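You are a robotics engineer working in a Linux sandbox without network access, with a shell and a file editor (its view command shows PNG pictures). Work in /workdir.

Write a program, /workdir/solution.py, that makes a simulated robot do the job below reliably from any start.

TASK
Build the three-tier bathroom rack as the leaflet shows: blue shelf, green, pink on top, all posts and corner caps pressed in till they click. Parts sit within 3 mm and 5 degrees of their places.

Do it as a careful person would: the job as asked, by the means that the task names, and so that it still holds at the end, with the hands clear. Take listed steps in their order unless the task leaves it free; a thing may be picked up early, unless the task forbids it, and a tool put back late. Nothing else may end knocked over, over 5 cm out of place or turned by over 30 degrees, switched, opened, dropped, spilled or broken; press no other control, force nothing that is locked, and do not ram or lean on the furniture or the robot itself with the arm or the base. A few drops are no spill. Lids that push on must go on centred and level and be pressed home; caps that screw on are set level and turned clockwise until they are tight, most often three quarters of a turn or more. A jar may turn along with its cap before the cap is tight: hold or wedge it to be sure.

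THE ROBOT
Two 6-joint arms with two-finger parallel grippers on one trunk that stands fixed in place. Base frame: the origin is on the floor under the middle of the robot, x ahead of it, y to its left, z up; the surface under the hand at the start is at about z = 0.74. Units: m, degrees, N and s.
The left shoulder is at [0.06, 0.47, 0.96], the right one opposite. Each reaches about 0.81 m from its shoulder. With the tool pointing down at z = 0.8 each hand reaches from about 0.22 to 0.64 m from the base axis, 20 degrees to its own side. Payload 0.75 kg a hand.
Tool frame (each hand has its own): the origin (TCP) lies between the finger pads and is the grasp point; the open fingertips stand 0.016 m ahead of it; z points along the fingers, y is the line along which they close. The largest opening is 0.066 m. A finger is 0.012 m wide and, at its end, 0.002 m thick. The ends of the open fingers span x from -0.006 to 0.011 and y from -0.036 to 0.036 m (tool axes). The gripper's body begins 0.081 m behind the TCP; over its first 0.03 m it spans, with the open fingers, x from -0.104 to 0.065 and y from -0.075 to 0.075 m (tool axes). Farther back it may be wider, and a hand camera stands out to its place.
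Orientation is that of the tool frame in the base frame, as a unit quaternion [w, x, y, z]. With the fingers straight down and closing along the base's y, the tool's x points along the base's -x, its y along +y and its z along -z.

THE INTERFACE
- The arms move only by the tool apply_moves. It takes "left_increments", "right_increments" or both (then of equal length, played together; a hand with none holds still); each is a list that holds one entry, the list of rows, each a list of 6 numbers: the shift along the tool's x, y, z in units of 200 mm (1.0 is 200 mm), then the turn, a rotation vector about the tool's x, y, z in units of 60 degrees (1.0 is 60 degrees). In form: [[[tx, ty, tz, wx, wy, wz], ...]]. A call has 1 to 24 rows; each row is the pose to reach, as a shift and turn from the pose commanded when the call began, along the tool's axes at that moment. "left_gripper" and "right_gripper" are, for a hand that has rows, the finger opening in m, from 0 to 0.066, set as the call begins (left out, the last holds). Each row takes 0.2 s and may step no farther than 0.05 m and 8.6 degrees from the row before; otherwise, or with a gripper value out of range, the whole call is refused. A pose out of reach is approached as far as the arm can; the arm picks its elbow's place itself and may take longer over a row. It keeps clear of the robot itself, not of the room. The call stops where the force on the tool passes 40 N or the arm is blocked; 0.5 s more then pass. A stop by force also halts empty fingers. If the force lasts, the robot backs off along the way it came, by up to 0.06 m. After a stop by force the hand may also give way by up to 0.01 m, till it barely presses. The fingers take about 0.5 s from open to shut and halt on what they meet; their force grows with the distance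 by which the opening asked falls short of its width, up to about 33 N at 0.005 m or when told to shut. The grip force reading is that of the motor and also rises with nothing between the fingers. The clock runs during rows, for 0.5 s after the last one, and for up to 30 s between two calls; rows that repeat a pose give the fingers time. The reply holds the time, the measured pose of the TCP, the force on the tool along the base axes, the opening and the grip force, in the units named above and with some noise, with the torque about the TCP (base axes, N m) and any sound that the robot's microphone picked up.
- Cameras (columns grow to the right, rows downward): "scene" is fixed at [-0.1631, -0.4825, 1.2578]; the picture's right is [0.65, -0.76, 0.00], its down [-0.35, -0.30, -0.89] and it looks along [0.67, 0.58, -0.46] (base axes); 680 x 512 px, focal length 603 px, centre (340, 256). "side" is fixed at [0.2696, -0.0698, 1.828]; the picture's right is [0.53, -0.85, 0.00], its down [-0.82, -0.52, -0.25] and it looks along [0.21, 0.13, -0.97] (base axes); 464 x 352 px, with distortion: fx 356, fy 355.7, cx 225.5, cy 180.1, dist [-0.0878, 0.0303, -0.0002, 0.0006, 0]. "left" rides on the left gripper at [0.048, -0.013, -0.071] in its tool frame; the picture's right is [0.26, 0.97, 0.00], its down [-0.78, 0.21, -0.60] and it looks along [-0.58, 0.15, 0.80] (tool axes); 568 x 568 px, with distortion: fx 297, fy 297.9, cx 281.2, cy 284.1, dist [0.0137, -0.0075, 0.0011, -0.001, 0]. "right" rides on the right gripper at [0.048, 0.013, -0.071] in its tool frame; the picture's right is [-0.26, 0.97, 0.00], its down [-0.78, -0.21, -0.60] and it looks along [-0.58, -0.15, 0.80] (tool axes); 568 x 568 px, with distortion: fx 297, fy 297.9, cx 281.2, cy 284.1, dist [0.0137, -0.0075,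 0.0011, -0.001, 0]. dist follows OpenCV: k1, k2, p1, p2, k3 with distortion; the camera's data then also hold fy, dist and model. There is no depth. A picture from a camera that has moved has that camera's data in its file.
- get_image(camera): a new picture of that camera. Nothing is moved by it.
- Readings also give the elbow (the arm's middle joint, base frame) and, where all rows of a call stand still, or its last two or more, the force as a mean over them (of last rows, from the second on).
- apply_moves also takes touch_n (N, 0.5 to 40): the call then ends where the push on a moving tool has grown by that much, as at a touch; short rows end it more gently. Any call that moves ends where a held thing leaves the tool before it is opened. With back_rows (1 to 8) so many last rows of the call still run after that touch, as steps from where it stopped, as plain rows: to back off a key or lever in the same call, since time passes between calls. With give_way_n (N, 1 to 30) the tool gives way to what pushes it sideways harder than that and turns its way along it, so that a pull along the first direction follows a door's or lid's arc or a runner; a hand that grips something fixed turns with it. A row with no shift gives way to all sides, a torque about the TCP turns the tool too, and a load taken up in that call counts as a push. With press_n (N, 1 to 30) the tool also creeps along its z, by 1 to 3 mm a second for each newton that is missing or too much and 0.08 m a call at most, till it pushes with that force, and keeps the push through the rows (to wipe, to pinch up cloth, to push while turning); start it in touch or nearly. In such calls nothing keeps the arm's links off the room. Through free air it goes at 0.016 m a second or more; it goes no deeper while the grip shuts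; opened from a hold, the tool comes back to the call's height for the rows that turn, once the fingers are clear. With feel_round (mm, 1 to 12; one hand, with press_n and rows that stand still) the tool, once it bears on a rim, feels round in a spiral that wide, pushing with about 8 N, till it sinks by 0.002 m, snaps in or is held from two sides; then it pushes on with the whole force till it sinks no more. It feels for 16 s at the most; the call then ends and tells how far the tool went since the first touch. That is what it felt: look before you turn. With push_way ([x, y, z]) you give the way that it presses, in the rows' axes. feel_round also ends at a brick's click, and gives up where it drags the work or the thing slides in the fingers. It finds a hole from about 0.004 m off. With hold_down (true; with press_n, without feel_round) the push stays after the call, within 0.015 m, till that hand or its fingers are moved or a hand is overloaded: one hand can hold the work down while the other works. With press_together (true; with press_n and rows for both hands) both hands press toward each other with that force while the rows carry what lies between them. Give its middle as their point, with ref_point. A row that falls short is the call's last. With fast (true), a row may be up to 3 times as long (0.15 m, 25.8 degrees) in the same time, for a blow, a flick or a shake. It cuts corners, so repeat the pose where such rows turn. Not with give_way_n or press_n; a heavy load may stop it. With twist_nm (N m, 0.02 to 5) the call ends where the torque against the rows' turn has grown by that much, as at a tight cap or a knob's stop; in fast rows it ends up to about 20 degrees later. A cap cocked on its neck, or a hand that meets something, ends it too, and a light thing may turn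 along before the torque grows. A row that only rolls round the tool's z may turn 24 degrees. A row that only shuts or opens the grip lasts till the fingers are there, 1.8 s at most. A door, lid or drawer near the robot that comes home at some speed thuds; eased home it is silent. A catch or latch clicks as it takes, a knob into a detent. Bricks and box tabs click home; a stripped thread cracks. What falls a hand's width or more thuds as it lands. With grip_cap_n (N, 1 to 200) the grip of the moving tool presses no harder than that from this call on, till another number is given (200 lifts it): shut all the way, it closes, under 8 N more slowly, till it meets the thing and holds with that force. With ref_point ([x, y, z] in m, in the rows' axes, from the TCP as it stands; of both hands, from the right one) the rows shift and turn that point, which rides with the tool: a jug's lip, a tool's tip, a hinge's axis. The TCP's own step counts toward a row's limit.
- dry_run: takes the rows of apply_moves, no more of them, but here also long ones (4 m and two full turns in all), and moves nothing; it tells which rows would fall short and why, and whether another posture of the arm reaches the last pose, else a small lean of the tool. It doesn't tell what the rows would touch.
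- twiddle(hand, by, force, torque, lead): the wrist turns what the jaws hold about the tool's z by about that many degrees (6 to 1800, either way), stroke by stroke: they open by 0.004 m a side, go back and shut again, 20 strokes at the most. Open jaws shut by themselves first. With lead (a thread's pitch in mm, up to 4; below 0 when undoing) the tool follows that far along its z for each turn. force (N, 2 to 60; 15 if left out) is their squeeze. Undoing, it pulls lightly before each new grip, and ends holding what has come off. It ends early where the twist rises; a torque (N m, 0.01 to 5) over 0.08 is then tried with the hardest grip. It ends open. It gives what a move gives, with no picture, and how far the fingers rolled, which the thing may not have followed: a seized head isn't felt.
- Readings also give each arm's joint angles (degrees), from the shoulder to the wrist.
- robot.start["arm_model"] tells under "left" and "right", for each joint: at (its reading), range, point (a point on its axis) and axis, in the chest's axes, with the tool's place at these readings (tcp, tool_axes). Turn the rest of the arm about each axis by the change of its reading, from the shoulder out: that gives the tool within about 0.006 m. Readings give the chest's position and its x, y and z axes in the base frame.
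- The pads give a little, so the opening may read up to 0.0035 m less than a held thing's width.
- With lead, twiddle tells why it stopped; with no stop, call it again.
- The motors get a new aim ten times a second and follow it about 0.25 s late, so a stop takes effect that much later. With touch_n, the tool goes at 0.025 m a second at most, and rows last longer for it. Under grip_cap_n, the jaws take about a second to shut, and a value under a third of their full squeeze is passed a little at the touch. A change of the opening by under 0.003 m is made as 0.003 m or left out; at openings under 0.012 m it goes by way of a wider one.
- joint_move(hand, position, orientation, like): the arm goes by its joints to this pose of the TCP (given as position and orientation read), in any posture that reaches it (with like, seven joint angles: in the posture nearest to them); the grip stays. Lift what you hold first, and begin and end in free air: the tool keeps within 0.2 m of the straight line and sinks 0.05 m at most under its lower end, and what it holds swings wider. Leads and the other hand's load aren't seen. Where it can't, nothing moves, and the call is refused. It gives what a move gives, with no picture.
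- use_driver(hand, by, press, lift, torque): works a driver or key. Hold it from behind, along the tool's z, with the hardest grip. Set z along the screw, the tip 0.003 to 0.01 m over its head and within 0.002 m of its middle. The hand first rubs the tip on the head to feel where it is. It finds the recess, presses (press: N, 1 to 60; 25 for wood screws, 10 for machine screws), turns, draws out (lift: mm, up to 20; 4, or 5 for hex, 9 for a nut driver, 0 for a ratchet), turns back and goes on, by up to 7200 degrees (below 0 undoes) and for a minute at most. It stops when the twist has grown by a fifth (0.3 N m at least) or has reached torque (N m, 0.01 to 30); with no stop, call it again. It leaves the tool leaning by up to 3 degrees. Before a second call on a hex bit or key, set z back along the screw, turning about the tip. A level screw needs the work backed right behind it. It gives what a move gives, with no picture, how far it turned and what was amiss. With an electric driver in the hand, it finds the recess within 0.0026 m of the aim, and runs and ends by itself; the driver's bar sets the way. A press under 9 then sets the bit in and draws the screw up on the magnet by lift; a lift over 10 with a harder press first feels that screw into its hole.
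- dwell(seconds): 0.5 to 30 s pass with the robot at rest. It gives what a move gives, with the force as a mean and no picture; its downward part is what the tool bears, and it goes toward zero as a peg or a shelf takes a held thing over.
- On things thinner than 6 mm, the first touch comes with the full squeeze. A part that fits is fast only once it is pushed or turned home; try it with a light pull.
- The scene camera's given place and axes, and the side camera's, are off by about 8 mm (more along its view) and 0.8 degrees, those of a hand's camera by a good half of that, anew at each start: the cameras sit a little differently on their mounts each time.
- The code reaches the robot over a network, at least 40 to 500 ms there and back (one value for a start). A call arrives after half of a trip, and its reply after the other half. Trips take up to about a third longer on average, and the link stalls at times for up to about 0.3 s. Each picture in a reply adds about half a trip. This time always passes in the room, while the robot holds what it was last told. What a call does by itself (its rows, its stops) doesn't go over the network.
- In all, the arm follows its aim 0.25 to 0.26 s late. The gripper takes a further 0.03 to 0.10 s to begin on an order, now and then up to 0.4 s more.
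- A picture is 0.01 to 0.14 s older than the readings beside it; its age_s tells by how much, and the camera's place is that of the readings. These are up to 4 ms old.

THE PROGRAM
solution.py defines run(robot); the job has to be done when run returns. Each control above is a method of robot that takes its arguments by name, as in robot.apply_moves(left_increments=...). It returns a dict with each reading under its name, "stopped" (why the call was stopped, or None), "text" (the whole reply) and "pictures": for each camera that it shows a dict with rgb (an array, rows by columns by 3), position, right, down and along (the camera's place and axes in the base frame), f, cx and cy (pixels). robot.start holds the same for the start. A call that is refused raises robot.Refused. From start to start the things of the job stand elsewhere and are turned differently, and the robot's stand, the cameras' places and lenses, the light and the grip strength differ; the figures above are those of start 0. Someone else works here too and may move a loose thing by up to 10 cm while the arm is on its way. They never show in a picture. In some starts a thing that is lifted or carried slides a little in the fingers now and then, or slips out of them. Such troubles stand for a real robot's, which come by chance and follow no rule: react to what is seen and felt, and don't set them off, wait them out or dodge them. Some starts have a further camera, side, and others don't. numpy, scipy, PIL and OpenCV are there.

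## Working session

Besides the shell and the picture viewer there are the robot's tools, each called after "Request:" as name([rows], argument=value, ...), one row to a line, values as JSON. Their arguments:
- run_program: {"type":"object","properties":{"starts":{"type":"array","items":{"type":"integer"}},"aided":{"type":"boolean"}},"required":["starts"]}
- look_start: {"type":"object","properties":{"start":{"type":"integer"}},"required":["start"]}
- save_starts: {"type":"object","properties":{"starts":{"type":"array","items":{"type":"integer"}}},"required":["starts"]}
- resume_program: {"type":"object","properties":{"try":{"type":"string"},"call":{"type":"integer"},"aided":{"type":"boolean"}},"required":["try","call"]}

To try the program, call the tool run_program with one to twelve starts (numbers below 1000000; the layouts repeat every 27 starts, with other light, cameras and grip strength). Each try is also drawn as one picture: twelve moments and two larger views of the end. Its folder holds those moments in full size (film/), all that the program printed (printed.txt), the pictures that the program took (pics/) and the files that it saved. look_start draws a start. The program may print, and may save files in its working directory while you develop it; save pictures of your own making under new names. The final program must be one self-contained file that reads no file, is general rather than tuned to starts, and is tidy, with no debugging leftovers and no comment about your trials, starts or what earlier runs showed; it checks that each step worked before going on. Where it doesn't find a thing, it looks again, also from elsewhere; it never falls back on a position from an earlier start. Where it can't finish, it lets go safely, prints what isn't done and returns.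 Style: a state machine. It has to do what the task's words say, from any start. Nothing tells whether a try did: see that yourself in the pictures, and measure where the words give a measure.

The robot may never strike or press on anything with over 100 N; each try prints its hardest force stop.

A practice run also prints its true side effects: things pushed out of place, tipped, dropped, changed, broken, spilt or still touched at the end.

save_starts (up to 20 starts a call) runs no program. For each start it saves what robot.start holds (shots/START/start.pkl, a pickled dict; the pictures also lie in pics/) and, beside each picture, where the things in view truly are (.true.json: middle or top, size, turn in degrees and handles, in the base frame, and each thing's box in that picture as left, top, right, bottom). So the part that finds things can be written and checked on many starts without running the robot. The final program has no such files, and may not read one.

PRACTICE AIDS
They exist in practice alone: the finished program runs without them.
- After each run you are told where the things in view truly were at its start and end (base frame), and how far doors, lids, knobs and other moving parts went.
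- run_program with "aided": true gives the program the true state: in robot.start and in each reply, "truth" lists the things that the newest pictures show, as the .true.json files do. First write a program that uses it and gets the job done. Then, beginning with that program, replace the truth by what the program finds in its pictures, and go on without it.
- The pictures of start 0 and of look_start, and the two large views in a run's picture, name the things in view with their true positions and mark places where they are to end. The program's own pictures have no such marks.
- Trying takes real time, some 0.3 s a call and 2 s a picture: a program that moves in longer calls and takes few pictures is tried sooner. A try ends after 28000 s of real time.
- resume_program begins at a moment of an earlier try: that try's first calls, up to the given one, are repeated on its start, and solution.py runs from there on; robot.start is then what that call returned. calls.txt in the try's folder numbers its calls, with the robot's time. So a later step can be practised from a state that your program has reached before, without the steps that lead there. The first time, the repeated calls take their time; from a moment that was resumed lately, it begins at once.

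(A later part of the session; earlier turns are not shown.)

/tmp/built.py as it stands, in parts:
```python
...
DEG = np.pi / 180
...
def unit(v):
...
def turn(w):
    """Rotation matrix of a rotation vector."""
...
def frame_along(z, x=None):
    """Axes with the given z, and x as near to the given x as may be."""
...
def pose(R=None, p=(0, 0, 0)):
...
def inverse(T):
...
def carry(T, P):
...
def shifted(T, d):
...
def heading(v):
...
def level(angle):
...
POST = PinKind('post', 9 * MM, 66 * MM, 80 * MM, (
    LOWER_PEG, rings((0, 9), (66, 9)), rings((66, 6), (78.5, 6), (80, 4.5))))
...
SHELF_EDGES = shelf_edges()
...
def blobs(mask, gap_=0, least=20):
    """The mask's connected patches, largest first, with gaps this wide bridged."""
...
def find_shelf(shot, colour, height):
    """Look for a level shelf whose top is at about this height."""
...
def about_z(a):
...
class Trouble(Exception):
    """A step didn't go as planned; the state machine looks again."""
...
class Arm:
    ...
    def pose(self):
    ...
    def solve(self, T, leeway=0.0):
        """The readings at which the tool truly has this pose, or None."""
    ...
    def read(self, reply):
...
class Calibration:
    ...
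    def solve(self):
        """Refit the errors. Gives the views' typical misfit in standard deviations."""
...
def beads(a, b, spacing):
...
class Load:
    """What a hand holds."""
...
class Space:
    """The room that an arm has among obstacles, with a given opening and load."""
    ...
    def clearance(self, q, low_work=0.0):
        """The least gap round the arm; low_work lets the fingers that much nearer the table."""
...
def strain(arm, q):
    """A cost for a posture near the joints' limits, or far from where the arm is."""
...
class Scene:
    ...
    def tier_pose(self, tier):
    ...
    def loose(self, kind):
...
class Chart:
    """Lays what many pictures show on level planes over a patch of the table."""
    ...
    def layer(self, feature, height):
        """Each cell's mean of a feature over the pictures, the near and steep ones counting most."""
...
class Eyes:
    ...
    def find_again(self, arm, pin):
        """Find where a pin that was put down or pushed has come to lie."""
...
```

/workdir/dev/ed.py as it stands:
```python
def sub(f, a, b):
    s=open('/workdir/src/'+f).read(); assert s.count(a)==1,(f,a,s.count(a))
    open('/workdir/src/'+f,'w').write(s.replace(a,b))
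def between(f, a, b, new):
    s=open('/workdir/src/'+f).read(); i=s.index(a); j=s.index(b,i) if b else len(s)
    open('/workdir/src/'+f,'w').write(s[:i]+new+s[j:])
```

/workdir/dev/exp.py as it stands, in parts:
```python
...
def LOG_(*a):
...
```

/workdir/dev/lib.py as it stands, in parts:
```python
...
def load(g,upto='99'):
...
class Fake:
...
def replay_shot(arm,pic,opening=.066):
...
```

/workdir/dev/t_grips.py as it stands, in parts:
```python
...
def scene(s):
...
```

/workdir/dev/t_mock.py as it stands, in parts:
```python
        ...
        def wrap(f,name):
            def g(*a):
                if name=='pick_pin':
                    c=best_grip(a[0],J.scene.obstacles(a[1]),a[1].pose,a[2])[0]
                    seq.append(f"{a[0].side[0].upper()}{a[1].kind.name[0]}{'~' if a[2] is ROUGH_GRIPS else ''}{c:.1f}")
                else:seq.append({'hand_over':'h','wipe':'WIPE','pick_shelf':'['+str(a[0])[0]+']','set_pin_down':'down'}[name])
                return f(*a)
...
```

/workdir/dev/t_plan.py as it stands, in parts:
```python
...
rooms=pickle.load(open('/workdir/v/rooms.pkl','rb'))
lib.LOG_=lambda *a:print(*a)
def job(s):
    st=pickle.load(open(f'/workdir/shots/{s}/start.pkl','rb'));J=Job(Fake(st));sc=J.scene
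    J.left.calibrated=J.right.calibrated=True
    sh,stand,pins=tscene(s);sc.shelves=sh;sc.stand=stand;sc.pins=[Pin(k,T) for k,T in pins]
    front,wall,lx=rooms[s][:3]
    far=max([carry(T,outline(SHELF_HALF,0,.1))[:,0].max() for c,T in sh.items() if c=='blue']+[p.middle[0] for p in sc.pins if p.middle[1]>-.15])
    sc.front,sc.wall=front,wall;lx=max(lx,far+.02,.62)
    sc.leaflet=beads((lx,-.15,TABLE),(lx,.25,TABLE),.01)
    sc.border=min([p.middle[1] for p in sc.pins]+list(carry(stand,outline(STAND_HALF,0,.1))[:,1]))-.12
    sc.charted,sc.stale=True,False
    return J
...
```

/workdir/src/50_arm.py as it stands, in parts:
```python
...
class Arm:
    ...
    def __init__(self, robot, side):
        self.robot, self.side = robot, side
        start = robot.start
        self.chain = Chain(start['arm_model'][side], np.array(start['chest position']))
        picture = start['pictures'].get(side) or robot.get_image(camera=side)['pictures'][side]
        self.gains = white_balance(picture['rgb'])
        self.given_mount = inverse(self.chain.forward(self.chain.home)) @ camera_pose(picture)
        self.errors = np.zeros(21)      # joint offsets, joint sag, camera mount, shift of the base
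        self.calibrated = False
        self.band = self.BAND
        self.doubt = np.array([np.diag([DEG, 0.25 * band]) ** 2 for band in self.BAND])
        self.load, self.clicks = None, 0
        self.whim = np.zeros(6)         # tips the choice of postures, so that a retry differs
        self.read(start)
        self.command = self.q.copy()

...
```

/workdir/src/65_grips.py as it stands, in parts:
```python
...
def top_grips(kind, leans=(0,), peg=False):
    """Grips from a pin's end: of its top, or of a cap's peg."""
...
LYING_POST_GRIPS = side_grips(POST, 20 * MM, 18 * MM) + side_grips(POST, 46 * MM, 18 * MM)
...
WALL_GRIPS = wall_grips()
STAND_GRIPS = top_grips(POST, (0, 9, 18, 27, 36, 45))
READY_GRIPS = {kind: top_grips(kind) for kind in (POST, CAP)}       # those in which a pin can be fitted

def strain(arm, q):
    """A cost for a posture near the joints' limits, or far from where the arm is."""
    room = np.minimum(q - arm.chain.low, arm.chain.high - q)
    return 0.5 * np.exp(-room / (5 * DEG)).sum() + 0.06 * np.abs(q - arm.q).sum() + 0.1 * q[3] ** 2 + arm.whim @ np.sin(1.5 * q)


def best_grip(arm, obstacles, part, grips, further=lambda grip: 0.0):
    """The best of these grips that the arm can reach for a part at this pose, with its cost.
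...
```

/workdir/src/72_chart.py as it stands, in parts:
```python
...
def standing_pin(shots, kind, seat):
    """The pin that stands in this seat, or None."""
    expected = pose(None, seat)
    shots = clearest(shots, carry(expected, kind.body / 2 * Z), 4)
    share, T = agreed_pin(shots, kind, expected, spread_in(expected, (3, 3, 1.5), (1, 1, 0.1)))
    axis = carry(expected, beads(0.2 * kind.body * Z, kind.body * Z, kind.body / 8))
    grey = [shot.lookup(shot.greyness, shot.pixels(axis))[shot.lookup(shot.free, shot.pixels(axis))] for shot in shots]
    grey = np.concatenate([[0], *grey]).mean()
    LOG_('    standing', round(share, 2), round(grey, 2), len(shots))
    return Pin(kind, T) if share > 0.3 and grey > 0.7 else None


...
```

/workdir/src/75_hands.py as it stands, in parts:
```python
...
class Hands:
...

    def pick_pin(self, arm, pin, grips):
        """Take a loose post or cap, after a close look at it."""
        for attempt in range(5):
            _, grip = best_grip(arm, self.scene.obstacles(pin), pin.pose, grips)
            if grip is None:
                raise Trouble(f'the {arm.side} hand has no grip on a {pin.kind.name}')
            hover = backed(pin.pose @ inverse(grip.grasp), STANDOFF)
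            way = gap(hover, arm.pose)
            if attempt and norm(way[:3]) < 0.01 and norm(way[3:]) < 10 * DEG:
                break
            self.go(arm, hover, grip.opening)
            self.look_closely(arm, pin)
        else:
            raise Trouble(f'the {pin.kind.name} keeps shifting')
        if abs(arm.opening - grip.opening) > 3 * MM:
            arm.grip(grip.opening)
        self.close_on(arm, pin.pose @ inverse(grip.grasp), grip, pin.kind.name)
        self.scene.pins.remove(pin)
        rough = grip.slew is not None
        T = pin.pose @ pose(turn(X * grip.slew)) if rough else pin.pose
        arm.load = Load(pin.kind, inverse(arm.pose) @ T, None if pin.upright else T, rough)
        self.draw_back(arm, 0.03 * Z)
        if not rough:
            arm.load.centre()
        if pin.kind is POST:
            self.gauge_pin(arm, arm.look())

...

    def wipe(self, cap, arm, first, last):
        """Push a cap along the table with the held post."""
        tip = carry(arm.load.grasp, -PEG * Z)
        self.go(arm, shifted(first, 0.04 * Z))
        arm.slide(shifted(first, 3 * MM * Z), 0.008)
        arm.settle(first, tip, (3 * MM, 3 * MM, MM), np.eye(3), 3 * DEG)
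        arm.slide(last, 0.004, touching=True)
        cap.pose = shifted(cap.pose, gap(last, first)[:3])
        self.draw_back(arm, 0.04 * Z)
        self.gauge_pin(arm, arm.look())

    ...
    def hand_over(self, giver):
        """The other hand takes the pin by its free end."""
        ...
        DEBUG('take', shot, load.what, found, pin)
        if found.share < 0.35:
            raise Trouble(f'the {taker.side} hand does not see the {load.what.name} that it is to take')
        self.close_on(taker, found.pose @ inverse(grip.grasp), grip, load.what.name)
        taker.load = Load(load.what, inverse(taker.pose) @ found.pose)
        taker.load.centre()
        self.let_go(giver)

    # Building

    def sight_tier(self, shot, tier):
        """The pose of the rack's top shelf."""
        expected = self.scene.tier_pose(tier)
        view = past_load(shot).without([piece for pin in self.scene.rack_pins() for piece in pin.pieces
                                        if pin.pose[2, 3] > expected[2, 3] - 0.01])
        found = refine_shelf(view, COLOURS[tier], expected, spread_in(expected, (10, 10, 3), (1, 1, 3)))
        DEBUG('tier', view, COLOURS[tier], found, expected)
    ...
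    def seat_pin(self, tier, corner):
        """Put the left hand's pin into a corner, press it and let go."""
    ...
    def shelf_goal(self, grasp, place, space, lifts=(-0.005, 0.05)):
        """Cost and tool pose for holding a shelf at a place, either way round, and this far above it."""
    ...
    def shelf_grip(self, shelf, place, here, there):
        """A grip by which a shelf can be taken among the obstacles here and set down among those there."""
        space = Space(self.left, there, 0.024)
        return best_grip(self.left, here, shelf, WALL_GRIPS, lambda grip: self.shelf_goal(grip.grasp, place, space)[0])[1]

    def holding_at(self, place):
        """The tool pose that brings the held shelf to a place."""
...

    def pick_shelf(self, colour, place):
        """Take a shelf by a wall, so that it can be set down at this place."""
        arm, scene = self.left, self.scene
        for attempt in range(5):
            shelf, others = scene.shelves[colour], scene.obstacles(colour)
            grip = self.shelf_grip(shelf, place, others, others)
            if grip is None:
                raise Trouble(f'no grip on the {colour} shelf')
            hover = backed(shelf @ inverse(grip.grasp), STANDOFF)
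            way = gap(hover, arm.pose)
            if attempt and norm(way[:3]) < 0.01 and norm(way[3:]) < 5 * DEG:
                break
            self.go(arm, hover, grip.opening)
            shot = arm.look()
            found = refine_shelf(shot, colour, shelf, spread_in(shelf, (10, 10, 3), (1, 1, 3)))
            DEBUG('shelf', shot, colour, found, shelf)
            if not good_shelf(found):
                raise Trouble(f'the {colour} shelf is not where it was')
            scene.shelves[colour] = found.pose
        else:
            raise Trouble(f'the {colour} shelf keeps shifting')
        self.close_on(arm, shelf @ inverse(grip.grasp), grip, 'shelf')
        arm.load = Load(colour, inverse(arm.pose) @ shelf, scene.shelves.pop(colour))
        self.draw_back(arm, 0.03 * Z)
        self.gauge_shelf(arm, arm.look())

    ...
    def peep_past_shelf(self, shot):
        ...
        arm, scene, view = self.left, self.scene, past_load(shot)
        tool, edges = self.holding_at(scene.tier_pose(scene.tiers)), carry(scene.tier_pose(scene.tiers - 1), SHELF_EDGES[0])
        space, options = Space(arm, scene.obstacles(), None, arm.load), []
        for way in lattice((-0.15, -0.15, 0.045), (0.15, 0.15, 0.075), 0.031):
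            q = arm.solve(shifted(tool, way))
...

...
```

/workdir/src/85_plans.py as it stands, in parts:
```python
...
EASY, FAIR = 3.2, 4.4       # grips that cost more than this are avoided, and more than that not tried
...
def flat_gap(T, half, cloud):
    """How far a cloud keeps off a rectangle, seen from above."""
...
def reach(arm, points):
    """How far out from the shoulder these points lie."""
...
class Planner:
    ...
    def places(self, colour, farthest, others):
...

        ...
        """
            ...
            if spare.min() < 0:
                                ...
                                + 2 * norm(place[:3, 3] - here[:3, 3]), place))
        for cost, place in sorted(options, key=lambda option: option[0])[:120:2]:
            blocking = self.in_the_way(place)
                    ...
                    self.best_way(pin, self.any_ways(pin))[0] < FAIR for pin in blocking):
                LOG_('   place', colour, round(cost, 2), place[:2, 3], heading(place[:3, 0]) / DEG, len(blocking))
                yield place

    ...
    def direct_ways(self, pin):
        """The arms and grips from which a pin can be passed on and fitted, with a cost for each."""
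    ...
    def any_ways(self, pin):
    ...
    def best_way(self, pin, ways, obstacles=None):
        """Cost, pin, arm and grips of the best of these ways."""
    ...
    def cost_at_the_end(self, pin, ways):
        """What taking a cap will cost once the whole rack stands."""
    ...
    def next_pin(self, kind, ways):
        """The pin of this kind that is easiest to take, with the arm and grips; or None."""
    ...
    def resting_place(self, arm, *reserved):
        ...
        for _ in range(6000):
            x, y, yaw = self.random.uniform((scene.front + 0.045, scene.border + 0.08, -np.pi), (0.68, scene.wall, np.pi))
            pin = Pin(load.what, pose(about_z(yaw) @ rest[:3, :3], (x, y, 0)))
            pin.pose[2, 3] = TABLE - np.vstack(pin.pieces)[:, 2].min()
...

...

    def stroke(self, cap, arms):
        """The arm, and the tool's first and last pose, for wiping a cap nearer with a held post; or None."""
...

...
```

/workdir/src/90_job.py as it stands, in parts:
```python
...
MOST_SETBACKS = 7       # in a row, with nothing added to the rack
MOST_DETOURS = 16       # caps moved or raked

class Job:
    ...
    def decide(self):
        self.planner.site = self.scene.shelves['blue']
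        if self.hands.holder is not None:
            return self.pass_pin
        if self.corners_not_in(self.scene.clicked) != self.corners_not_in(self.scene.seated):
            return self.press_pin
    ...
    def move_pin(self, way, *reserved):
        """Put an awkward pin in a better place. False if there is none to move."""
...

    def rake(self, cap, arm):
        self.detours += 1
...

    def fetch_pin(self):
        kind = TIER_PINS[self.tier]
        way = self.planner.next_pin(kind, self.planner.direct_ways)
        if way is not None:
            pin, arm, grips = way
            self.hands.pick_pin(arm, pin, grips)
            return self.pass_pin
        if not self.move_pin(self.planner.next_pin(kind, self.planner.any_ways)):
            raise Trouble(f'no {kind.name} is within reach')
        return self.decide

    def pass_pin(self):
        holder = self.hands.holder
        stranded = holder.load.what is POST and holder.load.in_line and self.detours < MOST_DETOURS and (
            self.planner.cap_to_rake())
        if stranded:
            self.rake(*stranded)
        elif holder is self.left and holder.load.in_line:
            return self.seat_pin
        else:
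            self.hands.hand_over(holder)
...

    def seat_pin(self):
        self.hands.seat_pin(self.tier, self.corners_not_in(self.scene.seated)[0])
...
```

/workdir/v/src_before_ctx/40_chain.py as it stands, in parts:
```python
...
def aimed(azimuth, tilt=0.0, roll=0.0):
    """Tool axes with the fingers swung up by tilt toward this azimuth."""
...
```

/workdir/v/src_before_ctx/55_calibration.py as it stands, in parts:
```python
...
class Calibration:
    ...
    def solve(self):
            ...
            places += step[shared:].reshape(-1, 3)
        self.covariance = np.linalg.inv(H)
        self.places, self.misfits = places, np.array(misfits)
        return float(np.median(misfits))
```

View /tmp/m.png

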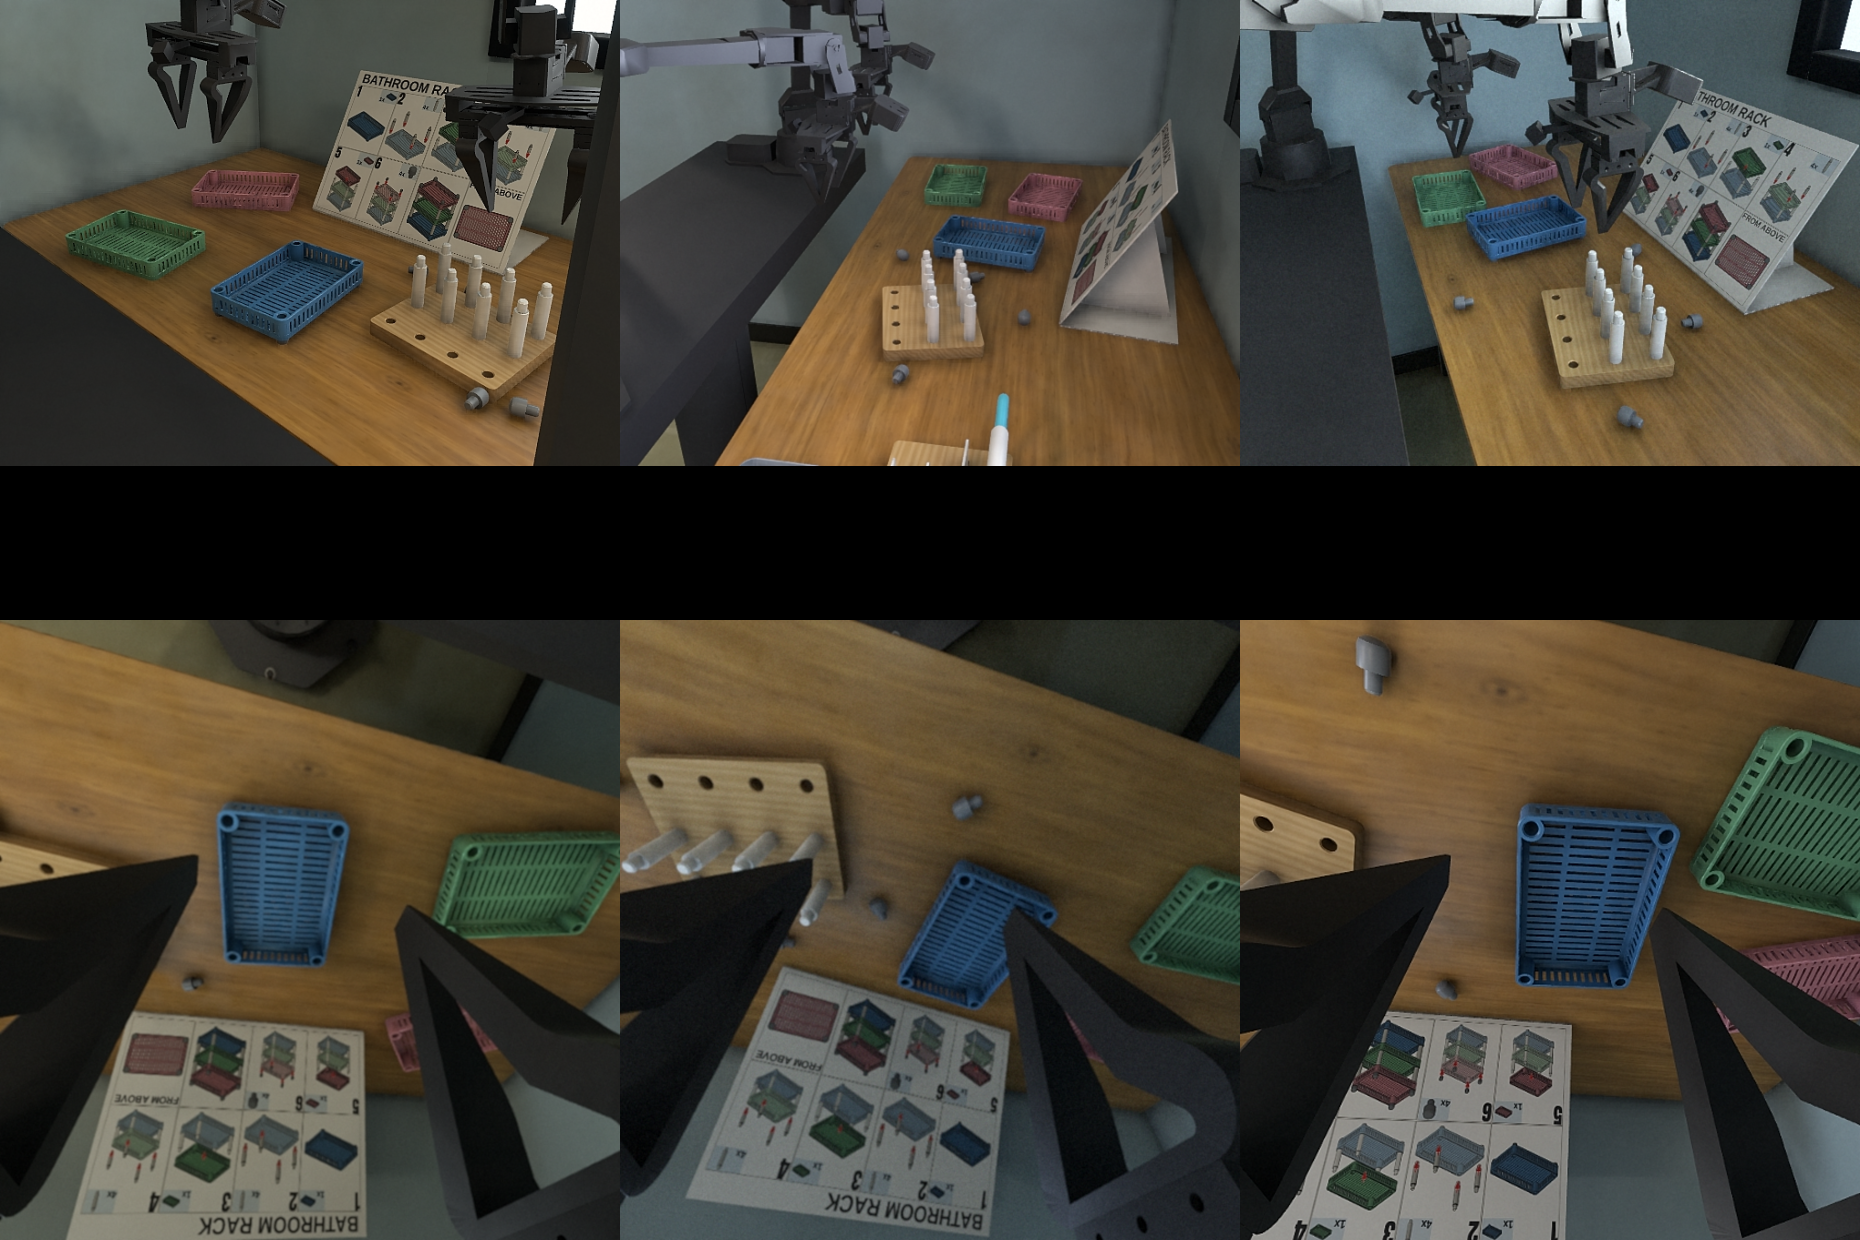

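```bash
cd /workdir/dev; cat > t_leaf.py <<'E'
from t_plan import *
lib.LOG_=lambda *a:0
out={}
for s in range(27):
    st=pickle.load(open(f'/workdir/shots/{s}/start.pkl','rb'));J=Job(Fake(st));sh,stand,pins=tscene(s)
    pts=[]
    for arm in (J.left,J.right):
        shot=replay_shot(arm,st['pictures'][arm.side])
        fs=[(c,find_shelf(shot,c,TABLE+SHELF_HEIGHT[c])) for c in COLOURS];fs=[(c,f) for c,f in fs if f]
        if not fs:continue
        c,f=max(fs,key=lambda x:x[1].hits);T=sh[c]
        if T[:3,0]@f.pose[:3,0]<0:T=T@pose(turn(Z*np.pi))
        shot.eye=T@inverse(f.pose)@shot.eye
        ch=Chart([shot],(.55,-.4),(.9,.6));white=ch.layer('greyness',TABLE)>.6
        sheets=blobs(cv2.morphologyEx(np.uint8(white),cv2.MORPH_OPEN,np.ones((1,25),np.uint8)),10,300)
        pts+=[ch.cells[b[:,j].argmax(),j] for b in sheets[:1] for j in np.flatnonzero(b.any(0))[::5]]
    if len(pts)<8:print(s,None);continue
    P=np.array(pts);best=None
    for i in range(len(P)):
        for j in range(i+4,len(P)):
            if abs(P[j,1]-P[i,1])<.03:continue
            k=(P[j,0]-P[i,0])/(P[j,1]-P[i,1]);r=P[:,0]-P[i,0]-k*(P[:,1]-P[i,1]);n=(abs(r)<.004)
            if abs(k)<.4 and (best is None or n.sum()>best[0]):best=(n.sum(),k,P[i,0]-k*P[i,1],P[n,1].min(),P[n,1].max())
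    print(s,np.array(best).round(3).tolist(),rooms[s][2].round(3));out[s]=best
pickle.dump(out,open('/workdir/v/leaf.pkl','wb'))
E
python t_leaf.py
```

```text
0 [41.0, 0.011, 0.741, -0.092, 0.308] 0.74
1 [43.0, -0.015, 0.731, -0.036, 0.384] 0.688
2 [33.0, 0.073, 0.687, -0.076, 0.244] 0.586
3 [36.0, 0.025, 0.68, 0.01, 0.36] 0.678
4 [22.0, -0.024, 0.731, 0.196, 0.436] 0.712
5 [37.0, 0.015, 0.736, 0.01, 0.37] 0.722
6 [38.0, -0.02, 0.732, -0.086, 0.284] 0.732
7 [34.0, -0.033, 0.724, 0.064, 0.394] 0.71
8 [34.0, 0.022, 0.64, -0.006, 0.324] 0.64
9 [27.0, 0.169, 0.687, 0.022, 0.282] 0.646
10 [39.0, 0.015, 0.731, -0.06, 0.32] 0.728
11 [28.0, -0.033, 0.704, 0.014, 0.284] 0.694
12 [23.0, 0.092, 0.655, 0.256, 0.476] 0.658
13 [17.0, 0.0, 0.676, 0.212, 0.372] 0.674
14 [36.0, 0.053, 0.72, -0.068, 0.282] 0.69
15 [32.0, -0.14, 0.64, -0.13, 0.18] 0.622
16 [37.0, 0.078, 0.698, -0.128, 0.232] 0.6
17 [32.0, -0.04, 0.702, -0.04, 0.27] 0.58
18 [42.0, 0.129, 0.687, -0.016, 0.394] 0.654
19 None
20 [34.0, 0.147, 0.654, 0.032, 0.362] 0.634
21 [40.0, 0.213, 0.641, 0.08, 0.47] 0.656
22 None
23 [35.0, 0.0, 0.728, -0.012, 0.328] 0.642
24 [29.0, -0.025, 0.715, -0.06, 0.22] 0.592
25 [40.0, 0.153, 0.665, 0.064, 0.454] 0.674
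26 None
```

```bash
cd /workdir/dev; python - <<'E'
from ed import *
import re
s=open('t_plan.py').read()
s=s.replace("    sc.leaflet=beads((lx,-.15,TABLE),(lx,.25,TABLE),.01)\n","""    _,k,x0,y0,y1=leaf.get(s,(0,0,.72,-.05,.35));y0=min(y0,y1-.42);y1=max(y1,y0+.42)
    sc.leaflet=beads((x0+k*y0,y0,TABLE),(x0+k*y1,y1,TABLE),.01)
""").replace("lib.LOG_=lambda *a:print(*a)\n","leaf=pickle.load(open('/workdir/v/leaf.pkl','rb'))\nlib.LOG_=lambda *a:print(*a)\n")
open('t_plan.py','w').write(s)
E
cat ../src/40_chain.py; cat > t_tmp.py <<'E'
from t_plan import *
J=job(24);arm=J.right
for name,load in(('none',None),('post',Load(POST,READY_GRIPS[POST][0].grasp))):
  sp=Space(arm,[],.018 if load else .032,load);tip=TIP if load is None else carry(load.grasp,-PEG*Z)
  for r in np.arange(.70,.83,.01):
    ok=[]
    for tilt in range(30,80,3):
      for roll in range(-180,180,15):
        ax=aimed(.6,tilt*DEG,roll*DEG);p=arm.chain.shoulder*[1,1,0]+r*level(.6)+(TABLE+.008)*Z
        q=arm.solve(pose(ax,p-ax@tip))
        if q is not None and sp.clearance(q,.02)>0:ok.append((tilt,roll,round(strain(arm,q),1)))
    print(name,round(r,2),len(ok),sorted(set(o[0] for o in ok)),sorted(set(o[1] for o in ok)),min([o[2] for o in ok],default=0))
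E
python t_tmp.py
```

```text
# -------------------------------------------------------------- kinematics

JOINTS = [0, 1, 3, 4, 5, 6]         # the readings' third joint doesn't exist
DOWN = np.diag([-1.0, 1.0, -1.0])   # fingers down, the camera toward the robot


def aimed(azimuth, tilt=0.0, roll=0.0):
    """Tool axes with the fingers swung up by tilt toward this azimuth."""
    return turn(Z * azimuth) @ turn(-Y * tilt) @ DOWN @ turn(Z * roll)


def about_z(a):
    c, s = np.cos(a), np.sin(a)
    return np.array([[c, -s, 0], [s, c, 0], [0, 0, 1]])


def about_y(a):
    c, s = np.cos(a), np.sin(a)
    return np.array([[c, 0, s], [0, 1, 0], [-s, 0, c]])


class Chain:
    """An arm's geometry: waist, shoulder, elbow and a three-axis wrist."""

    def __init__(self, model, chest):
        points, axes = np.array(model['point'])[JOINTS] + chest, np.array(model['axis'])[JOINTS]
        self.shoulder, elbow, wrist, tcp = points[1], points[2], points[4], np.array(model['tcp']) + chest
        self.upper, self.fore, self.hand = norm(elbow - self.shoulder), norm(wrist - elbow), norm(tcp - wrist)
        self.signs = np.sign([axes[0] @ Z, 1, 1, axes[3] @ (wrist - elbow), 1, axes[5] @ (tcp - wrist)])
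        self.home = self.angles(model['at'])
        rise = elbow - self.shoulder
        self.crank = np.arctan2(rise @ level(self.home[0]), rise[2]) - self.home[1]
        low, high = np.array(model['range'])[JOINTS].T * DEG
        # The elbow is kept bent, and the wrist off its straight, singular pose.
        self.low = np.maximum(low + 6 * DEG, np.array([-110, -70, 26, -180, 16, -180]) * DEG)
        self.high = np.minimum(high - np.array([6, 1.8, 6, 6, 6, 6]) * DEG,
                               np.array([110, 180, 150, 180, 118, 180]) * DEG)
        self.top = high - 0.1 * DEG

    def angles(self, reading):
        return np.array(reading, float)[JOINTS] * DEG * self.signs

    def frames(self, q):
        """A point on each joint's axis, the axes, and the tool's pose."""
        waist = about_z(q[0])
        elbow = self.shoulder + self.upper * (waist @ about_y(q[1] + self.crank)[:, 2])
        fore = waist @ about_y(q[1] + q[2])
        wrist = elbow + self.fore * fore[:, 2]
        rolled = fore @ about_z(q[3])
        R = rolled @ about_y(q[4]) @ about_z(q[5])
        return (np.array([self.shoulder, self.shoulder, elbow, wrist, wrist, wrist]),
                np.array([Z, waist[:, 1], waist[:, 1], fore[:, 2], rolled[:, 1], R[:, 2]]),
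                pose(R, wrist + self.hand * R[:, 2]))

    def forward(self, q):
        return self.frames(q)[2]

    def jacobian(self, q, point):
        """How a point that rides with the tool shifts and turns with each joint."""
        points, axes, _ = self.frames(q)
        return np.vstack([np.cross(axes, point - points).T, axes.T])

    def levers(self, q):
        """The arm of the gripper's weight about each joint."""
        points, axes, T = self.frames(q)
        arms = T[:3, 3] - 0.1 * T[:3, 2] - points
        return axes[:, 1] * arms[:, 0] - axes[:, 0] * arms[:, 1]

    def backward(self, T):
        """The joint angles for a tool pose, or None if it is too far."""
        d = T[:3, 3] - self.hand * T[:3, 2] - self.shoulder
        cos_bend = (d @ d - self.upper ** 2 - self.fore ** 2) / (2 * self.upper * self.fore)
        if abs(cos_bend) > 1:
            return None
        bend, waist = np.arccos(cos_bend), heading(d)
        lean = np.arctan2(np.hypot(d[0], d[1]), d[2]) - np.arctan2(
            self.fore * np.sin(bend), self.upper + self.fore * cos_bend)
        M = (about_z(waist) @ about_y(lean + bend)).T @ T[:3, :3]
        return np.array([waist, lean - self.crank, bend + self.crank, np.arctan2(M[1, 2], M[0, 2]),
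                         np.arccos(np.clip(M[2, 2], -1, 1)), np.arctan2(M[2, 1], -M[2, 0])])

    def allows(self, q, leeway):
        return bool((q > self.low - leeway).all() and (q < self.high + leeway).all())


none 0.7 92 [33, 36, 39, 42] [-165, -150, -135, -120, -105, -90, -75, -60, -45, -30, -15, 0, 15, 30, 45, 60, 75, 90, 105, 120, 135, 150, 165] 0.4
none 0.71 86 [36, 39, 42, 45] [-165, -150, -135, -120, -105, -90, -75, -60, -45, -30, -15, 0, 15, 30, 45, 60, 75, 90, 105, 120, 135, 150, 165] 0.5
none 0.72 54 [39, 42, 45] [-165, -150, -135, -120, -105, -90, -75, -60, -45, -30, -15, 0, 15, 30, 45, 60, 75, 90, 105, 120, 135, 150, 165] 0.6
none 0.73 27 [45, 48] [-165, -150, -135, -120, -105, -90, -75, -60, -45, -30, -15, 0, 15, 30, 45, 60, 75, 90, 105, 120, 135, 150, 165] 0.9
none 0.74 0 [] [] 0
none 0.75 0 [] [] 0
none 0.76 0 [] [] 0
none 0.77 0 [] [] 0
none 0.78 0 [] [] 0
none 0.79 0 [] [] 0
none 0.8 0 [] [] 0
none 0.81 0 [] [] 0
none 0.82 0 [] [] 0
post 0.7 92 [30, 33, 36, 39] [-165, -150, -135, -120, -105, -90, -75, -60, -45, -30, -15, 0, 15, 30, 45, 60, 75, 90, 105, 120, 135, 150, 165] 0.2
post 0.71 115 [30, 33, 36, 39, 42] [-165, -150, -135, -120, -105, -90, -75, -60, -45, -30, -15, 0, 15, 30, 45, 60, 75, 90, 105, 120, 135, 150, 165] 0.2
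post 0.72 115 [30, 33, 36, 39, 42] [-165, -150, -135, -120, -105, -90, -75, -60, -45, -30, -15, 0, 15, 30, 45, 60, 75, 90, 105, 120, 135, 150, 165] 0.2
post 0.73 115 [30, 33, 36, 39, 42] [-165, -150, -135, -120, -105, -90, -75, -60, -45, -30, -15, 0, 15, 30, 45, 60, 75, 90, 105, 120, 135, 150, 165] 0.2
post 0.74 115 [33, 36, 39, 42, 45] [-165, -150, -135, -120, -105, -90, -75, -60, -45, -30, -15, 0, 15, 30, 45, 60, 75, 90, 105, 120, 135, 150, 165] 0.3
post 0.75 92 [36, 39, 42, 45] [-165, -150, -135, -120, -105, -90, -75, -60, -45, -30, -15, 0, 15, 30, 45, 60, 75, 90, 105, 120, 135, 150, 165] 0.3
post 0.76 80 [36, 39, 42, 45, 48] [-165, -150, -135, -120, -105, -90, -75, -60, -45, -30, -15, 0, 15, 30, 45, 60, 75, 90, 105, 120, 135, 150, 165] 0.4
post 0.77 69 [42, 45, 48] [-165, -150, -135, -120, -105, -90, -75, -60, -45, -30, -15, 0, 15, 30, 45, 60, 75, 90, 105, 120, 135, 150, 165] 0.4
post 0.78 46 [45, 48] [-165, -150, -135, -120, -105, -90, -75, -60, -45, -30, -15, 0, 15, 30, 45, 60, 75, 90, 105, 120, 135, 150, 165] 0.6
post 0.79 46 [48, 51] [-165, -150, -135, -120, -105, -90, -75, -60, -45, -30, -15, 0, 15, 30, 45, 60, 75, 90, 105, 120, 135, 150, 165] 0.8
post 0.8 0 [] [] 0
post 0.81 0 [] [] 0
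post 0.82 0 [] [] 0
```

```bash
cd /workdir/dev; cat ed.py; python - <<'E'
from ed import *
s=open('../src/85_plans.py').read()
i=s.index('    def stroke(self, cap, arms):')
s=s[:i]+'''    def stranded_caps(self):
        """The caps that no hand can take, now or later."""
        return [cap for cap in self.scene.loose(CAP) if self.best_way(cap, self.any_ways(cap))[0] > FAIR
                and self.cost_at_the_end(cap, self.direct_ways(cap)[:1] + self.any_ways(cap)) > FAIR]

    def farness(self, point):
        """How hard a point is to reach; the growing rack gets into the left arm's way."""
        return min(reach(self.right, point), reach(self.left, point) + 0.02 * self.scene.tiers)

    def stroke(self, cap, arm, load, *without):
        """The tool's first and last pose for sweeping a cap nearer with the side of a held post; or None."""
        obstacles, options = self.scene.obstacles(cap, *without), []
        cloud, space = np.vstack(obstacles), Space(arm, obstacles, 2 * POST.radius, load)
        for _ in range(5000):
            swerve, dip, spin = self.random.uniform((-60, 8, -180), (60, 24, 180)) * DEG
            azimuth, length = arm.azimuth(cap.middle) + swerve, self.random.uniform(0.04, 0.13)
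            along, way = level(azimuth), level(azimuth + self.random.choice((-1, 1)) * np.pi / 2)
            goal = cap.middle + length * way
            if self.farness(goal) > self.farness(cap.middle) - 0.03:
                continue
            post = pose(frame_along(np.tan(dip) * Z - along) @ about_z(spin), cap.middle + 0.014 * along - 0.034 * way)
            post[2, 3] += TABLE + 2 * MM - np.vstack(Pin(POST, post).pieces)[:, 2].min()
            first = post @ inverse(load.grasp)
            last = shifted(first, (length + 0.016) * way)
            path = [arm.solve(shifted(T, lift * Z)) for T in (first, last) for lift in (0, 0.04)]
            if any(q is None for q in path) or np.ptp(path, axis=0).max() > 50 * DEG:
                continue
            rooms = [flat_gap(pose(None, point), 0, cloud) for point in beads(cap.middle, goal, 0.02)[1:]]
            if min(rooms) > 0.018 and min(space.clearance(q, 0.02) for q in path + [np.mean(path[::2], 0)]) > 4 * MM:
                cost = 30 * max(self.farness(goal), 0.63) + 2 * np.exp(-rooms[-1] / 0.03) + 3 * dip
                options.append((cost + strain(arm, path[0]), first, last))
        LOG_('   strokes', arm.side, len(options), cap.middle, [(round(c, 1), gap(b, a)[:2]) for c, a, b in sorted(options, key=lambda option: option[0])[:1]])
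        return min(options, key=lambda option: option[0])[1:] if options else None

    def broom(self):
        """A post with which a stranded cap can be swept nearer, with the arm and grips; or None."""
        for cap, arm in product(self.stranded_caps(), (self.right, self.left)):
            way = self.next_pin(POST, lambda post: [(arm, BROOM_GRIPS if post.upright else LYING_POST_GRIPS, 0)])
            if way is not None:
                post, _, grips = way
                _, grip = best_grip(arm, self.scene.obstacles(post), post.pose, grips)
                if self.stroke(cap, arm, Load(POST, grip.grasp), post) is not None:
                    return way
        return None


'''
open('../src/85_plans.py','w').write(s)
sub('65_grips.py',"READY_GRIPS = {","BROOM_GRIPS = top_grips(POST, (40,))        # a slanting hand holds the post nearly level\nREADY_GRIPS = {")
between('90_job.py','    def rake(self, cap, arm):','    # Building','''    def sweep(self):
        """Use the held post as a broom on the caps that lie out of reach."""
        arm = self.hands.holder
        for cap in self.planner.stranded_caps():
            stroke = self.planner.stroke(cap, arm, arm.load)
            if stroke is not None and self.detours < MOST_DETOURS:
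                self.detours += 1
                self.hands.sweep(cap, arm, *stroke)
                self.eyes.find_again(arm, cap)
                return self.sweep
        return self.pass_pin

''')
between('90_job.py','    def fetch_pin(self):','    def seat_pin(self):','''    def fetch_pin(self):
        kind = TIER_PINS[self.tier]
        broom = self.planner.broom() if kind is POST and self.detours < MOST_DETOURS else None
        way = broom or self.planner.next_pin(kind, self.planner.direct_ways)
        if way is not None:
            pin, arm, grips = way
            self.hands.pick_pin(arm, pin, grips)
            return self.sweep if broom else self.pass_pin
        if not self.move_pin(self.planner.next_pin(kind, self.planner.any_ways)):
            raise Trouble(f'no {kind.name} is within reach')
        return self.decide

    def pass_pin(self):
        holder = self.hands.holder
        if holder is self.left and holder.load.in_line:
            return self.seat_pin
        self.hands.hand_over(holder)
        return self.pass_pin

''')
sub('90_job.py','caps moved or raked','caps moved or swept')
sub('75_hands.py','def wipe(self','def sweep(self')
sub('75_hands.py','cap.pose = shifted(cap.pose, gap(last, first)[:3])','cap.pose = shifted(cap.pose, gap(last, first)[:3] - 0.016 * unit(gap(last, first)[:3]))')
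s=open('t_mock.py').read().replace("'wipe'","'sweep'");open('t_mock.py','w').write(s)
E
grep -n "def sweep" -A12 ../src/75_hands.py; (python t_mock.py -v 6 21 > /tmp/a.txt 2>&1 &  python t_mock.py -v 18 24 > /tmp/b.txt 2>&1; wait); cat /tmp/a.txt /tmp/b.txt | cut -c1-400
```

```text
def sub(f, a, b):
    s=open('/workdir/src/'+f).read(); assert s.count(a)==1,(f,a,s.count(a))
    open('/workdir/src/'+f,'w').write(s.replace(a,b))
def between(f, a, b, new):
    s=open('/workdir/src/'+f).read(); i=s.index(a); j=s.index(b,i) if b else len(s)
    open('/workdir/src/'+f,'w').write(s[:i]+new+s[j:])
174:    def sweep(self, cap, arm, first, last):
175-        """Push a cap along the table with the held post."""
176-        tip = carry(arm.load.grasp, -PEG * Z)
177-        self.go(arm, shifted(first, 0.04 * Z))
178-        arm.slide(shifted(first, 3 * MM * Z), 0.008)
179-        arm.settle(first, tip, (3 * MM, 3 * MM, MM), np.eye(3), 3 * DEG)
180-        arm.slide(last, 0.004, touching=True)
181-        cap.pose = shifted(cap.pose, gap(last, first)[:3] - 0.016 * unit(gap(last, first)[:3]))
182-        self.draw_back(arm, 0.04 * Z)
183-        self.gauge_pin(arm, arm.look())
184-
185-    # From hand to hand
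186-
   place blue 4.25 [0.41 0.59] 0.0 0
   place blue 4.36 [0.4  0.59] 0.0 0
   place blue 4.69 [0.38 0.59] 0.0 0
   place blue 0.63 [0.41 0.29] 70.0 0
   place green 0.9 [0.41 0.55] 0.0 0
   place blue 0.67 [0.38 0.28] 90.0 0
   strokes right 0 [ 0.64 -0.03  0.75] []
   strokes right 0 [ 0.64 -0.03  0.75] []
   strokes right 0 [ 0.64 -0.03  0.75] []
   strokes right 0 [ 0.64 -0.03  0.75] []
   strokes right 0 [ 0.64 -0.03  0.75] []
   strokes right 0 [ 0.64 -0.03  0.75] []
   strokes right 0 [ 0.64 -0.03  0.75] []
   strokes right 5 [ 0.64 -0.03  0.75] [(np.float64(22.3), array([-0.11,  0.05]))]
   strokes right 1 [ 0.64 -0.03  0.75] [(np.float64(22.1), array([-0.13,  0.06]))]
   rest [(np.float64(0.4), array([ 0.3 , -0.11])), (np.float64(0.5), array([ 0.3 , -0.08]))]
   rest [(np.float64(0.5), array([0.3 , 0.06])), (np.float64(0.5), array([ 0.3 , -0.28]))]
6 88 [g] [b] Rp0.3h Rp0.3h Rp0.3h Rp0.4h [g] Rp0.4h Rp0.5h Rp0.7h Rp2.9 WIPEh Lc~1.2 down Rc~2.8 down [p] Rc0.2h Rc0.3h Rc0.3h Rc0.6h <The rack is built.>
   place blue 1.28 [0.35 0.26] 90.0 0
   rest [(np.float64(0.9), array([0.3 , 0.08])), (np.float64(1.4), array([0.51, 0.65]))]
   strokes right 0 [ 0.64 -0.05  0.75] []
   strokes left 0 [ 0.64 -0.05  0.75] []
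   strokes right 0 [ 0.64 -0.05  0.75] []
   strokes left 0 [ 0.64 -0.05  0.75] []
   strokes right 0 [ 0.64 -0.05  0.75] []
   strokes left 0 [ 0.64 -0.05  0.75] []
   strokes right 0 [ 0.64 -0.05  0.75] []
   strokes left 0 [ 0.64 -0.05  0.75] []
   strokes right 0 [ 0.64 -0.05  0.75] []
   strokes left 0 [ 0.64 -0.05  0.75] []
   strokes right 0 [ 0.64 -0.05  0.75] []
   strokes left 0 [ 0.64 -0.05  0.75] []
   strokes right 0 [ 0.64 -0.05  0.75] []
   strokes left 0 [ 0.64 -0.05  0.75] []
   strokes right 3 [ 0.64 -0.05  0.75] [(np.float64(22.1), array([ 0.01, -0.14]))]
   strokes right 5 [ 0.64 -0.05  0.75] [(np.float64(21.6), array([ 0.01, -0.14]))]
21 56 [b] Lc~1.7 down Rp0.3h Rp0.3h Rp0.3h Rp0.4h [g] Rp0.4h Rp0.5h Rp0.9h Rp2.9 WIPEh [p] Rc0.3h Rc0.2h Rc0.4h Rc1.1h <The rack is built.>
   place blue 1.05 [0.41 0.35] 0.0 0
   strokes right 0 [ 0.62 -0.02  0.75] []
   strokes left 0 [ 0.62 -0.02  0.75] []
   strokes right 0 [ 0.62 -0.02  0.75] []
   strokes left 0 [ 0.62 -0.02  0.75] []
   strokes right 0 [ 0.62 -0.02  0.75] []
   strokes left 0 [ 0.62 -0.02  0.75] []
   strokes right 0 [ 0.62 -0.02  0.75] []
   strokes left 0 [ 0.62 -0.02  0.75] []
   strokes right 0 [ 0.62 -0.02  0.75] []
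   strokes left 0 [ 0.62 -0.02  0.75] []
   strokes right 0 [ 0.62 -0.02  0.75] []
   strokes left 0 [ 0.62 -0.02  0.75] []
   strokes right 2 [ 0.62 -0.02  0.75] [(np.float64(21.8), array([ 0.02, -0.14]))]
   strokes right 3 [ 0.62 -0.02  0.75] [(np.float64(22.1), array([ 0.04, -0.13]))]
   rest [(np.float64(0.5), array([ 0.31, -0.17])), (np.float64(0.5), array([ 0.3 , -0.14]))]
18 54 [b] Lp0.7 Rp0.3h Rp0.4h Rp0.5h [g] Rp0.4h Rp0.6h Rp2.9 WIPEh Rc~1.8 down Rp1.4h [p] Rc0.3h Rc0.3h Lc0.2hh Lc0.4hh <The rack is built.>
   place blue 4.14 [0.34 0.17] 90.0 0
   strokes right 0 [0.65 0.03 0.75] []
   strokes left 22 [0.65 0.03 0.75] [(np.float64(21.8), array([-0.13, -0.06]))]
   strokes left 19 [0.65 0.03 0.75] [(np.float64(21.6), array([-0.11, -0.08]))]
   rest [(np.float64(0.6), array([ 0.3 , -0.12])), (np.float64(0.6), array([ 0.31, -0.15]))]
24 48 [b] Lp2.8 WIPEhh Lc~2.6 down Rp0.3h Rp0.3h Rp0.3h [g] Rp0.2h Rp0.3h Rp0.3h Rp0.7h [p] Rc0.3h Rc0.3h Rc0.4h Rc0.5h <The rack is built.>
```

```bash
cd /workdir/dev; python - <<'E'
from ed import *
sub('85_plans.py','self.random.uniform((-60, 8, -180), (60, 24, 180))','self.random.uniform((-60, 8, -35), (60, 24, 35))')
sub('85_plans.py','''            post = pose(frame_along(np.tan(dip) * Z - along) @ about_z(spin), cap.middle + 0.014 * along - 0.034 * way)
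''','''            axes = frame_along(np.tan(dip) * Z - along, -Z) @ about_z(spin - heading(load.grasp[2]))
            post = pose(axes, cap.middle + 0.014 * along - 0.034 * way)
''')
sub('85_plans.py','''if self.best_way(cap, self.any_ways(cap))[0] > FAIR
                and self.cost_at_the_end(cap, self.direct_ways(cap)[:1] + self.any_ways(cap)) > FAIR]''','''if self.farness(cap.middle) > 0.64
                and self.best_way(cap, self.any_ways(cap))[0] > FAIR
                and self.cost_at_the_end(cap, self.direct_ways(cap)[:1] + self.any_ways(cap)) > FAIR]''')
sub('90_job.py','''        if self.hands.holder is not None:
            return self.pass_pin
''','''        if self.hands.holder is not None:
            return self.sweep if self.hands.holder.load.what is POST else self.pass_pin
''')
sub('90_job.py','''            pin, arm, grips = way
            self.hands.pick_pin(arm, pin, grips)
            return self.sweep if broom else self.pass_pin
        if not self.move_pin(''','''            self.hands.pick_pin(*way)
        elif not self.move_pin(''')
sub('90_job.py','''        pin, arm, grips = way
        self.detours += 1
        self.hands.pick_pin(arm, pin, grips)
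''','''        self.detours += 1
        self.hands.pick_pin(*way)
        arm = self.hands.holder
''')
sub('75_hands.py','def pick_pin(self, arm, pin, grips)','def pick_pin(self, pin, arm, grips)')
s=open('t_mock.py').read().replace("c=best_grip(a[0],J.scene.obstacles(a[1]),a[1].pose,a[2])[0]","c=best_grip(a[1],J.scene.obstacles(a[0]),a[0].pose,a[2])[0]").replace("{a[0].side[0].upper()}{a[1].kind.name[0]}","{a[1].side[0].upper()}{a[0].kind.name[0]}");open('t_mock.py','w').write(s)
sub('55_calibration.py','''        self.covariance = np.linalg.inv(H)
        self.places, self.misfits = places, np.array(misfits)
''','''        self.misfits = np.array(misfits)  # dbg
''')
sub('85_plans.py','for cost, place in sorted(options, key=lambda option: option[0])[:120:2]:','for _, place in sorted(options, key=lambda option: option[0])[:120:2]:')
sub('85_plans.py',"colour, round(cost, 2), place","colour, place")
sub('65_grips.py',"    return 0.5 * np.exp(-room / (5 * DEG)).sum() + 0.06 * np.abs(q - arm.q).sum() + 0.1 * q[3] ** 2 + arm.whim @ np.sin(1.5 * q)","    return (0.5 * np.exp(-room / (5 * DEG)).sum() + 0.06 * np.abs(q - arm.q).sum() + 0.1 * q[3] ** 2\n            + arm.whim @ np.sin(1.5 * q))")
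sub('75_hands.py',"        return best_grip(self.left, here, shelf, WALL_GRIPS, lambda grip: self.shelf_goal(grip.grasp, place, space)[0])[1]","        _, grip = best_grip(self.left, here, shelf, WALL_GRIPS, lambda way: self.shelf_goal(way.grasp, place, space)[0])\n        return grip")
sub('75_hands.py',"        tool, edges = self.holding_at(scene.tier_pose(scene.tiers)), carry(scene.tier_pose(scene.tiers - 1), SHELF_EDGES[0])\n","        tool = self.holding_at(scene.tier_pose(scene.tiers))\n        edges = carry(scene.tier_pose(scene.tiers - 1), SHELF_EDGES[0])\n")
sub('85_plans.py',"            x, y, yaw = self.random.uniform((scene.front + 0.045, scene.border + 0.08, -np.pi), (0.68, scene.wall, np.pi))\n","            x, y, yaw = self.random.uniform((scene.front + 0.045, scene.border + 0.08, 0), (0.68, scene.wall, 2 * np.pi))\n")
E
python build.py; (python t_mock.py -v 6 21 > /tmp/a.txt 2>&1 &  python t_mock.py -v 18 24 > /tmp/b.txt 2>&1; wait); cat /tmp/a.txt /tmp/b.txt | grep -v "strokes.* 0 \[ " | cut -c1-300
```

```text
unused local reach hull_marks
unused local reach measure
long 2262 121 x, y, yaw = self.random.uniform((scene.front + 0.045, scene.
2515 lines
   place blue [0.41 0.59] 0.0 0
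   place blue [0.4  0.59] 0.0 0
   place blue [0.38 0.59] 0.0 0
   place blue [0.41 0.29] 70.0 0
   place green [0.41 0.55] 0.0 0
   place blue [0.38 0.28] 90.0 0
   strokes right 7 [ 0.64 -0.03  0.75] [(np.float64(22.2), array([-0.13,  0.06]))]
   strokes right 7 [ 0.64 -0.03  0.75] [(np.float64(22.1), array([-0.13,  0.05]))]
   rest [(np.float64(0.5), array([ 0.3 , -0.13])), (np.float64(0.5), array([ 0.33, -0.07]))]
   rest [(np.float64(0.5), array([ 0.31, -0.29])), (np.float64(0.5), array([ 0.3 , -0.25]))]
6 95 [g] [b] Rp0.3h Rp0.2h Rp0.3h Rp0.4h [g] Rp0.5h Rp0.4h Rp0.6h Rp2.9 WIPEh Lc~1.3 down Rc~2.9 down [p] Rc0.2h Rc0.2h Rc0.2h Rc0.5h <The rack is built.>
   place blue [0.35 0.26] 90.0 0
   rest [(np.float64(1.4), array([0.53, 0.64])), (np.float64(1.4), array([0.5 , 0.68]))]
   strokes right 6 [ 0.64 -0.05  0.75] [(np.float64(22.0), array([ 0.03, -0.12]))]
   strokes right 20 [ 0.64 -0.05  0.75] [(np.float64(21.6), array([ 0.01, -0.14]))]
21 67 [b] Lc~1.7 down Rp0.3h Rp0.4h Rp0.4h Rp0.4h [g] Rp0.5h Rp0.5h Rp1.0h Rp2.9 WIPEh [p] Rc0.3h Rc0.3h Lc0.2hh Rc1.1h <The rack is built.>
   place blue [0.41 0.35] 0.0 0
   strokes right 1 [ 0.62 -0.02  0.75] [(np.float64(23.4), array([-0.07,  0.02]))]
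   strokes right 15 [ 0.62 -0.02  0.75] [(np.float64(22.0), array([ 0.04, -0.14]))]
   strokes right 13 [ 0.62 -0.02  0.75] [(np.float64(21.7), array([ 0.03, -0.14]))]
   rest [(np.float64(0.6), array([ 0.31, -0.12])), (np.float64(0.6), array([ 0.31, -0.1 ]))]
18 63 [b] Lp0.7 Rp0.3h Rp0.3h Rp0.4h [g] Rp0.5h Rp2.9h Rp2.9 WIPEh Rc~1.4 down Rp1.5h [p] Rc0.2h Rc0.4h Lc0.2hh Lc0.4hh <The rack is built.>
   place blue [0.34 0.17] 90.0 0
   strokes right 0 [0.65 0.03 0.75] []
   strokes left 82 [0.65 0.03 0.75] [(np.float64(21.8), array([-0.09, -0.09]))]
   strokes left 78 [0.65 0.03 0.75] [(np.float64(21.6), array([-0.12, -0.06]))]
   rest [(np.float64(0.5), array([ 0.3 , -0.15])), (np.float64(0.5), array([ 0.32, -0.12]))]
24 40 [b] Lp2.8 WIPEhh Lc~1.9 down Rp0.2h Rp0.2h Rp0.2h [g] Rp0.3h Rp0.2h Rp0.4h Rp0.7h [p] Rc0.3h Rc0.4h Rc0.2h Rc0.5h <The rack is built.>
```

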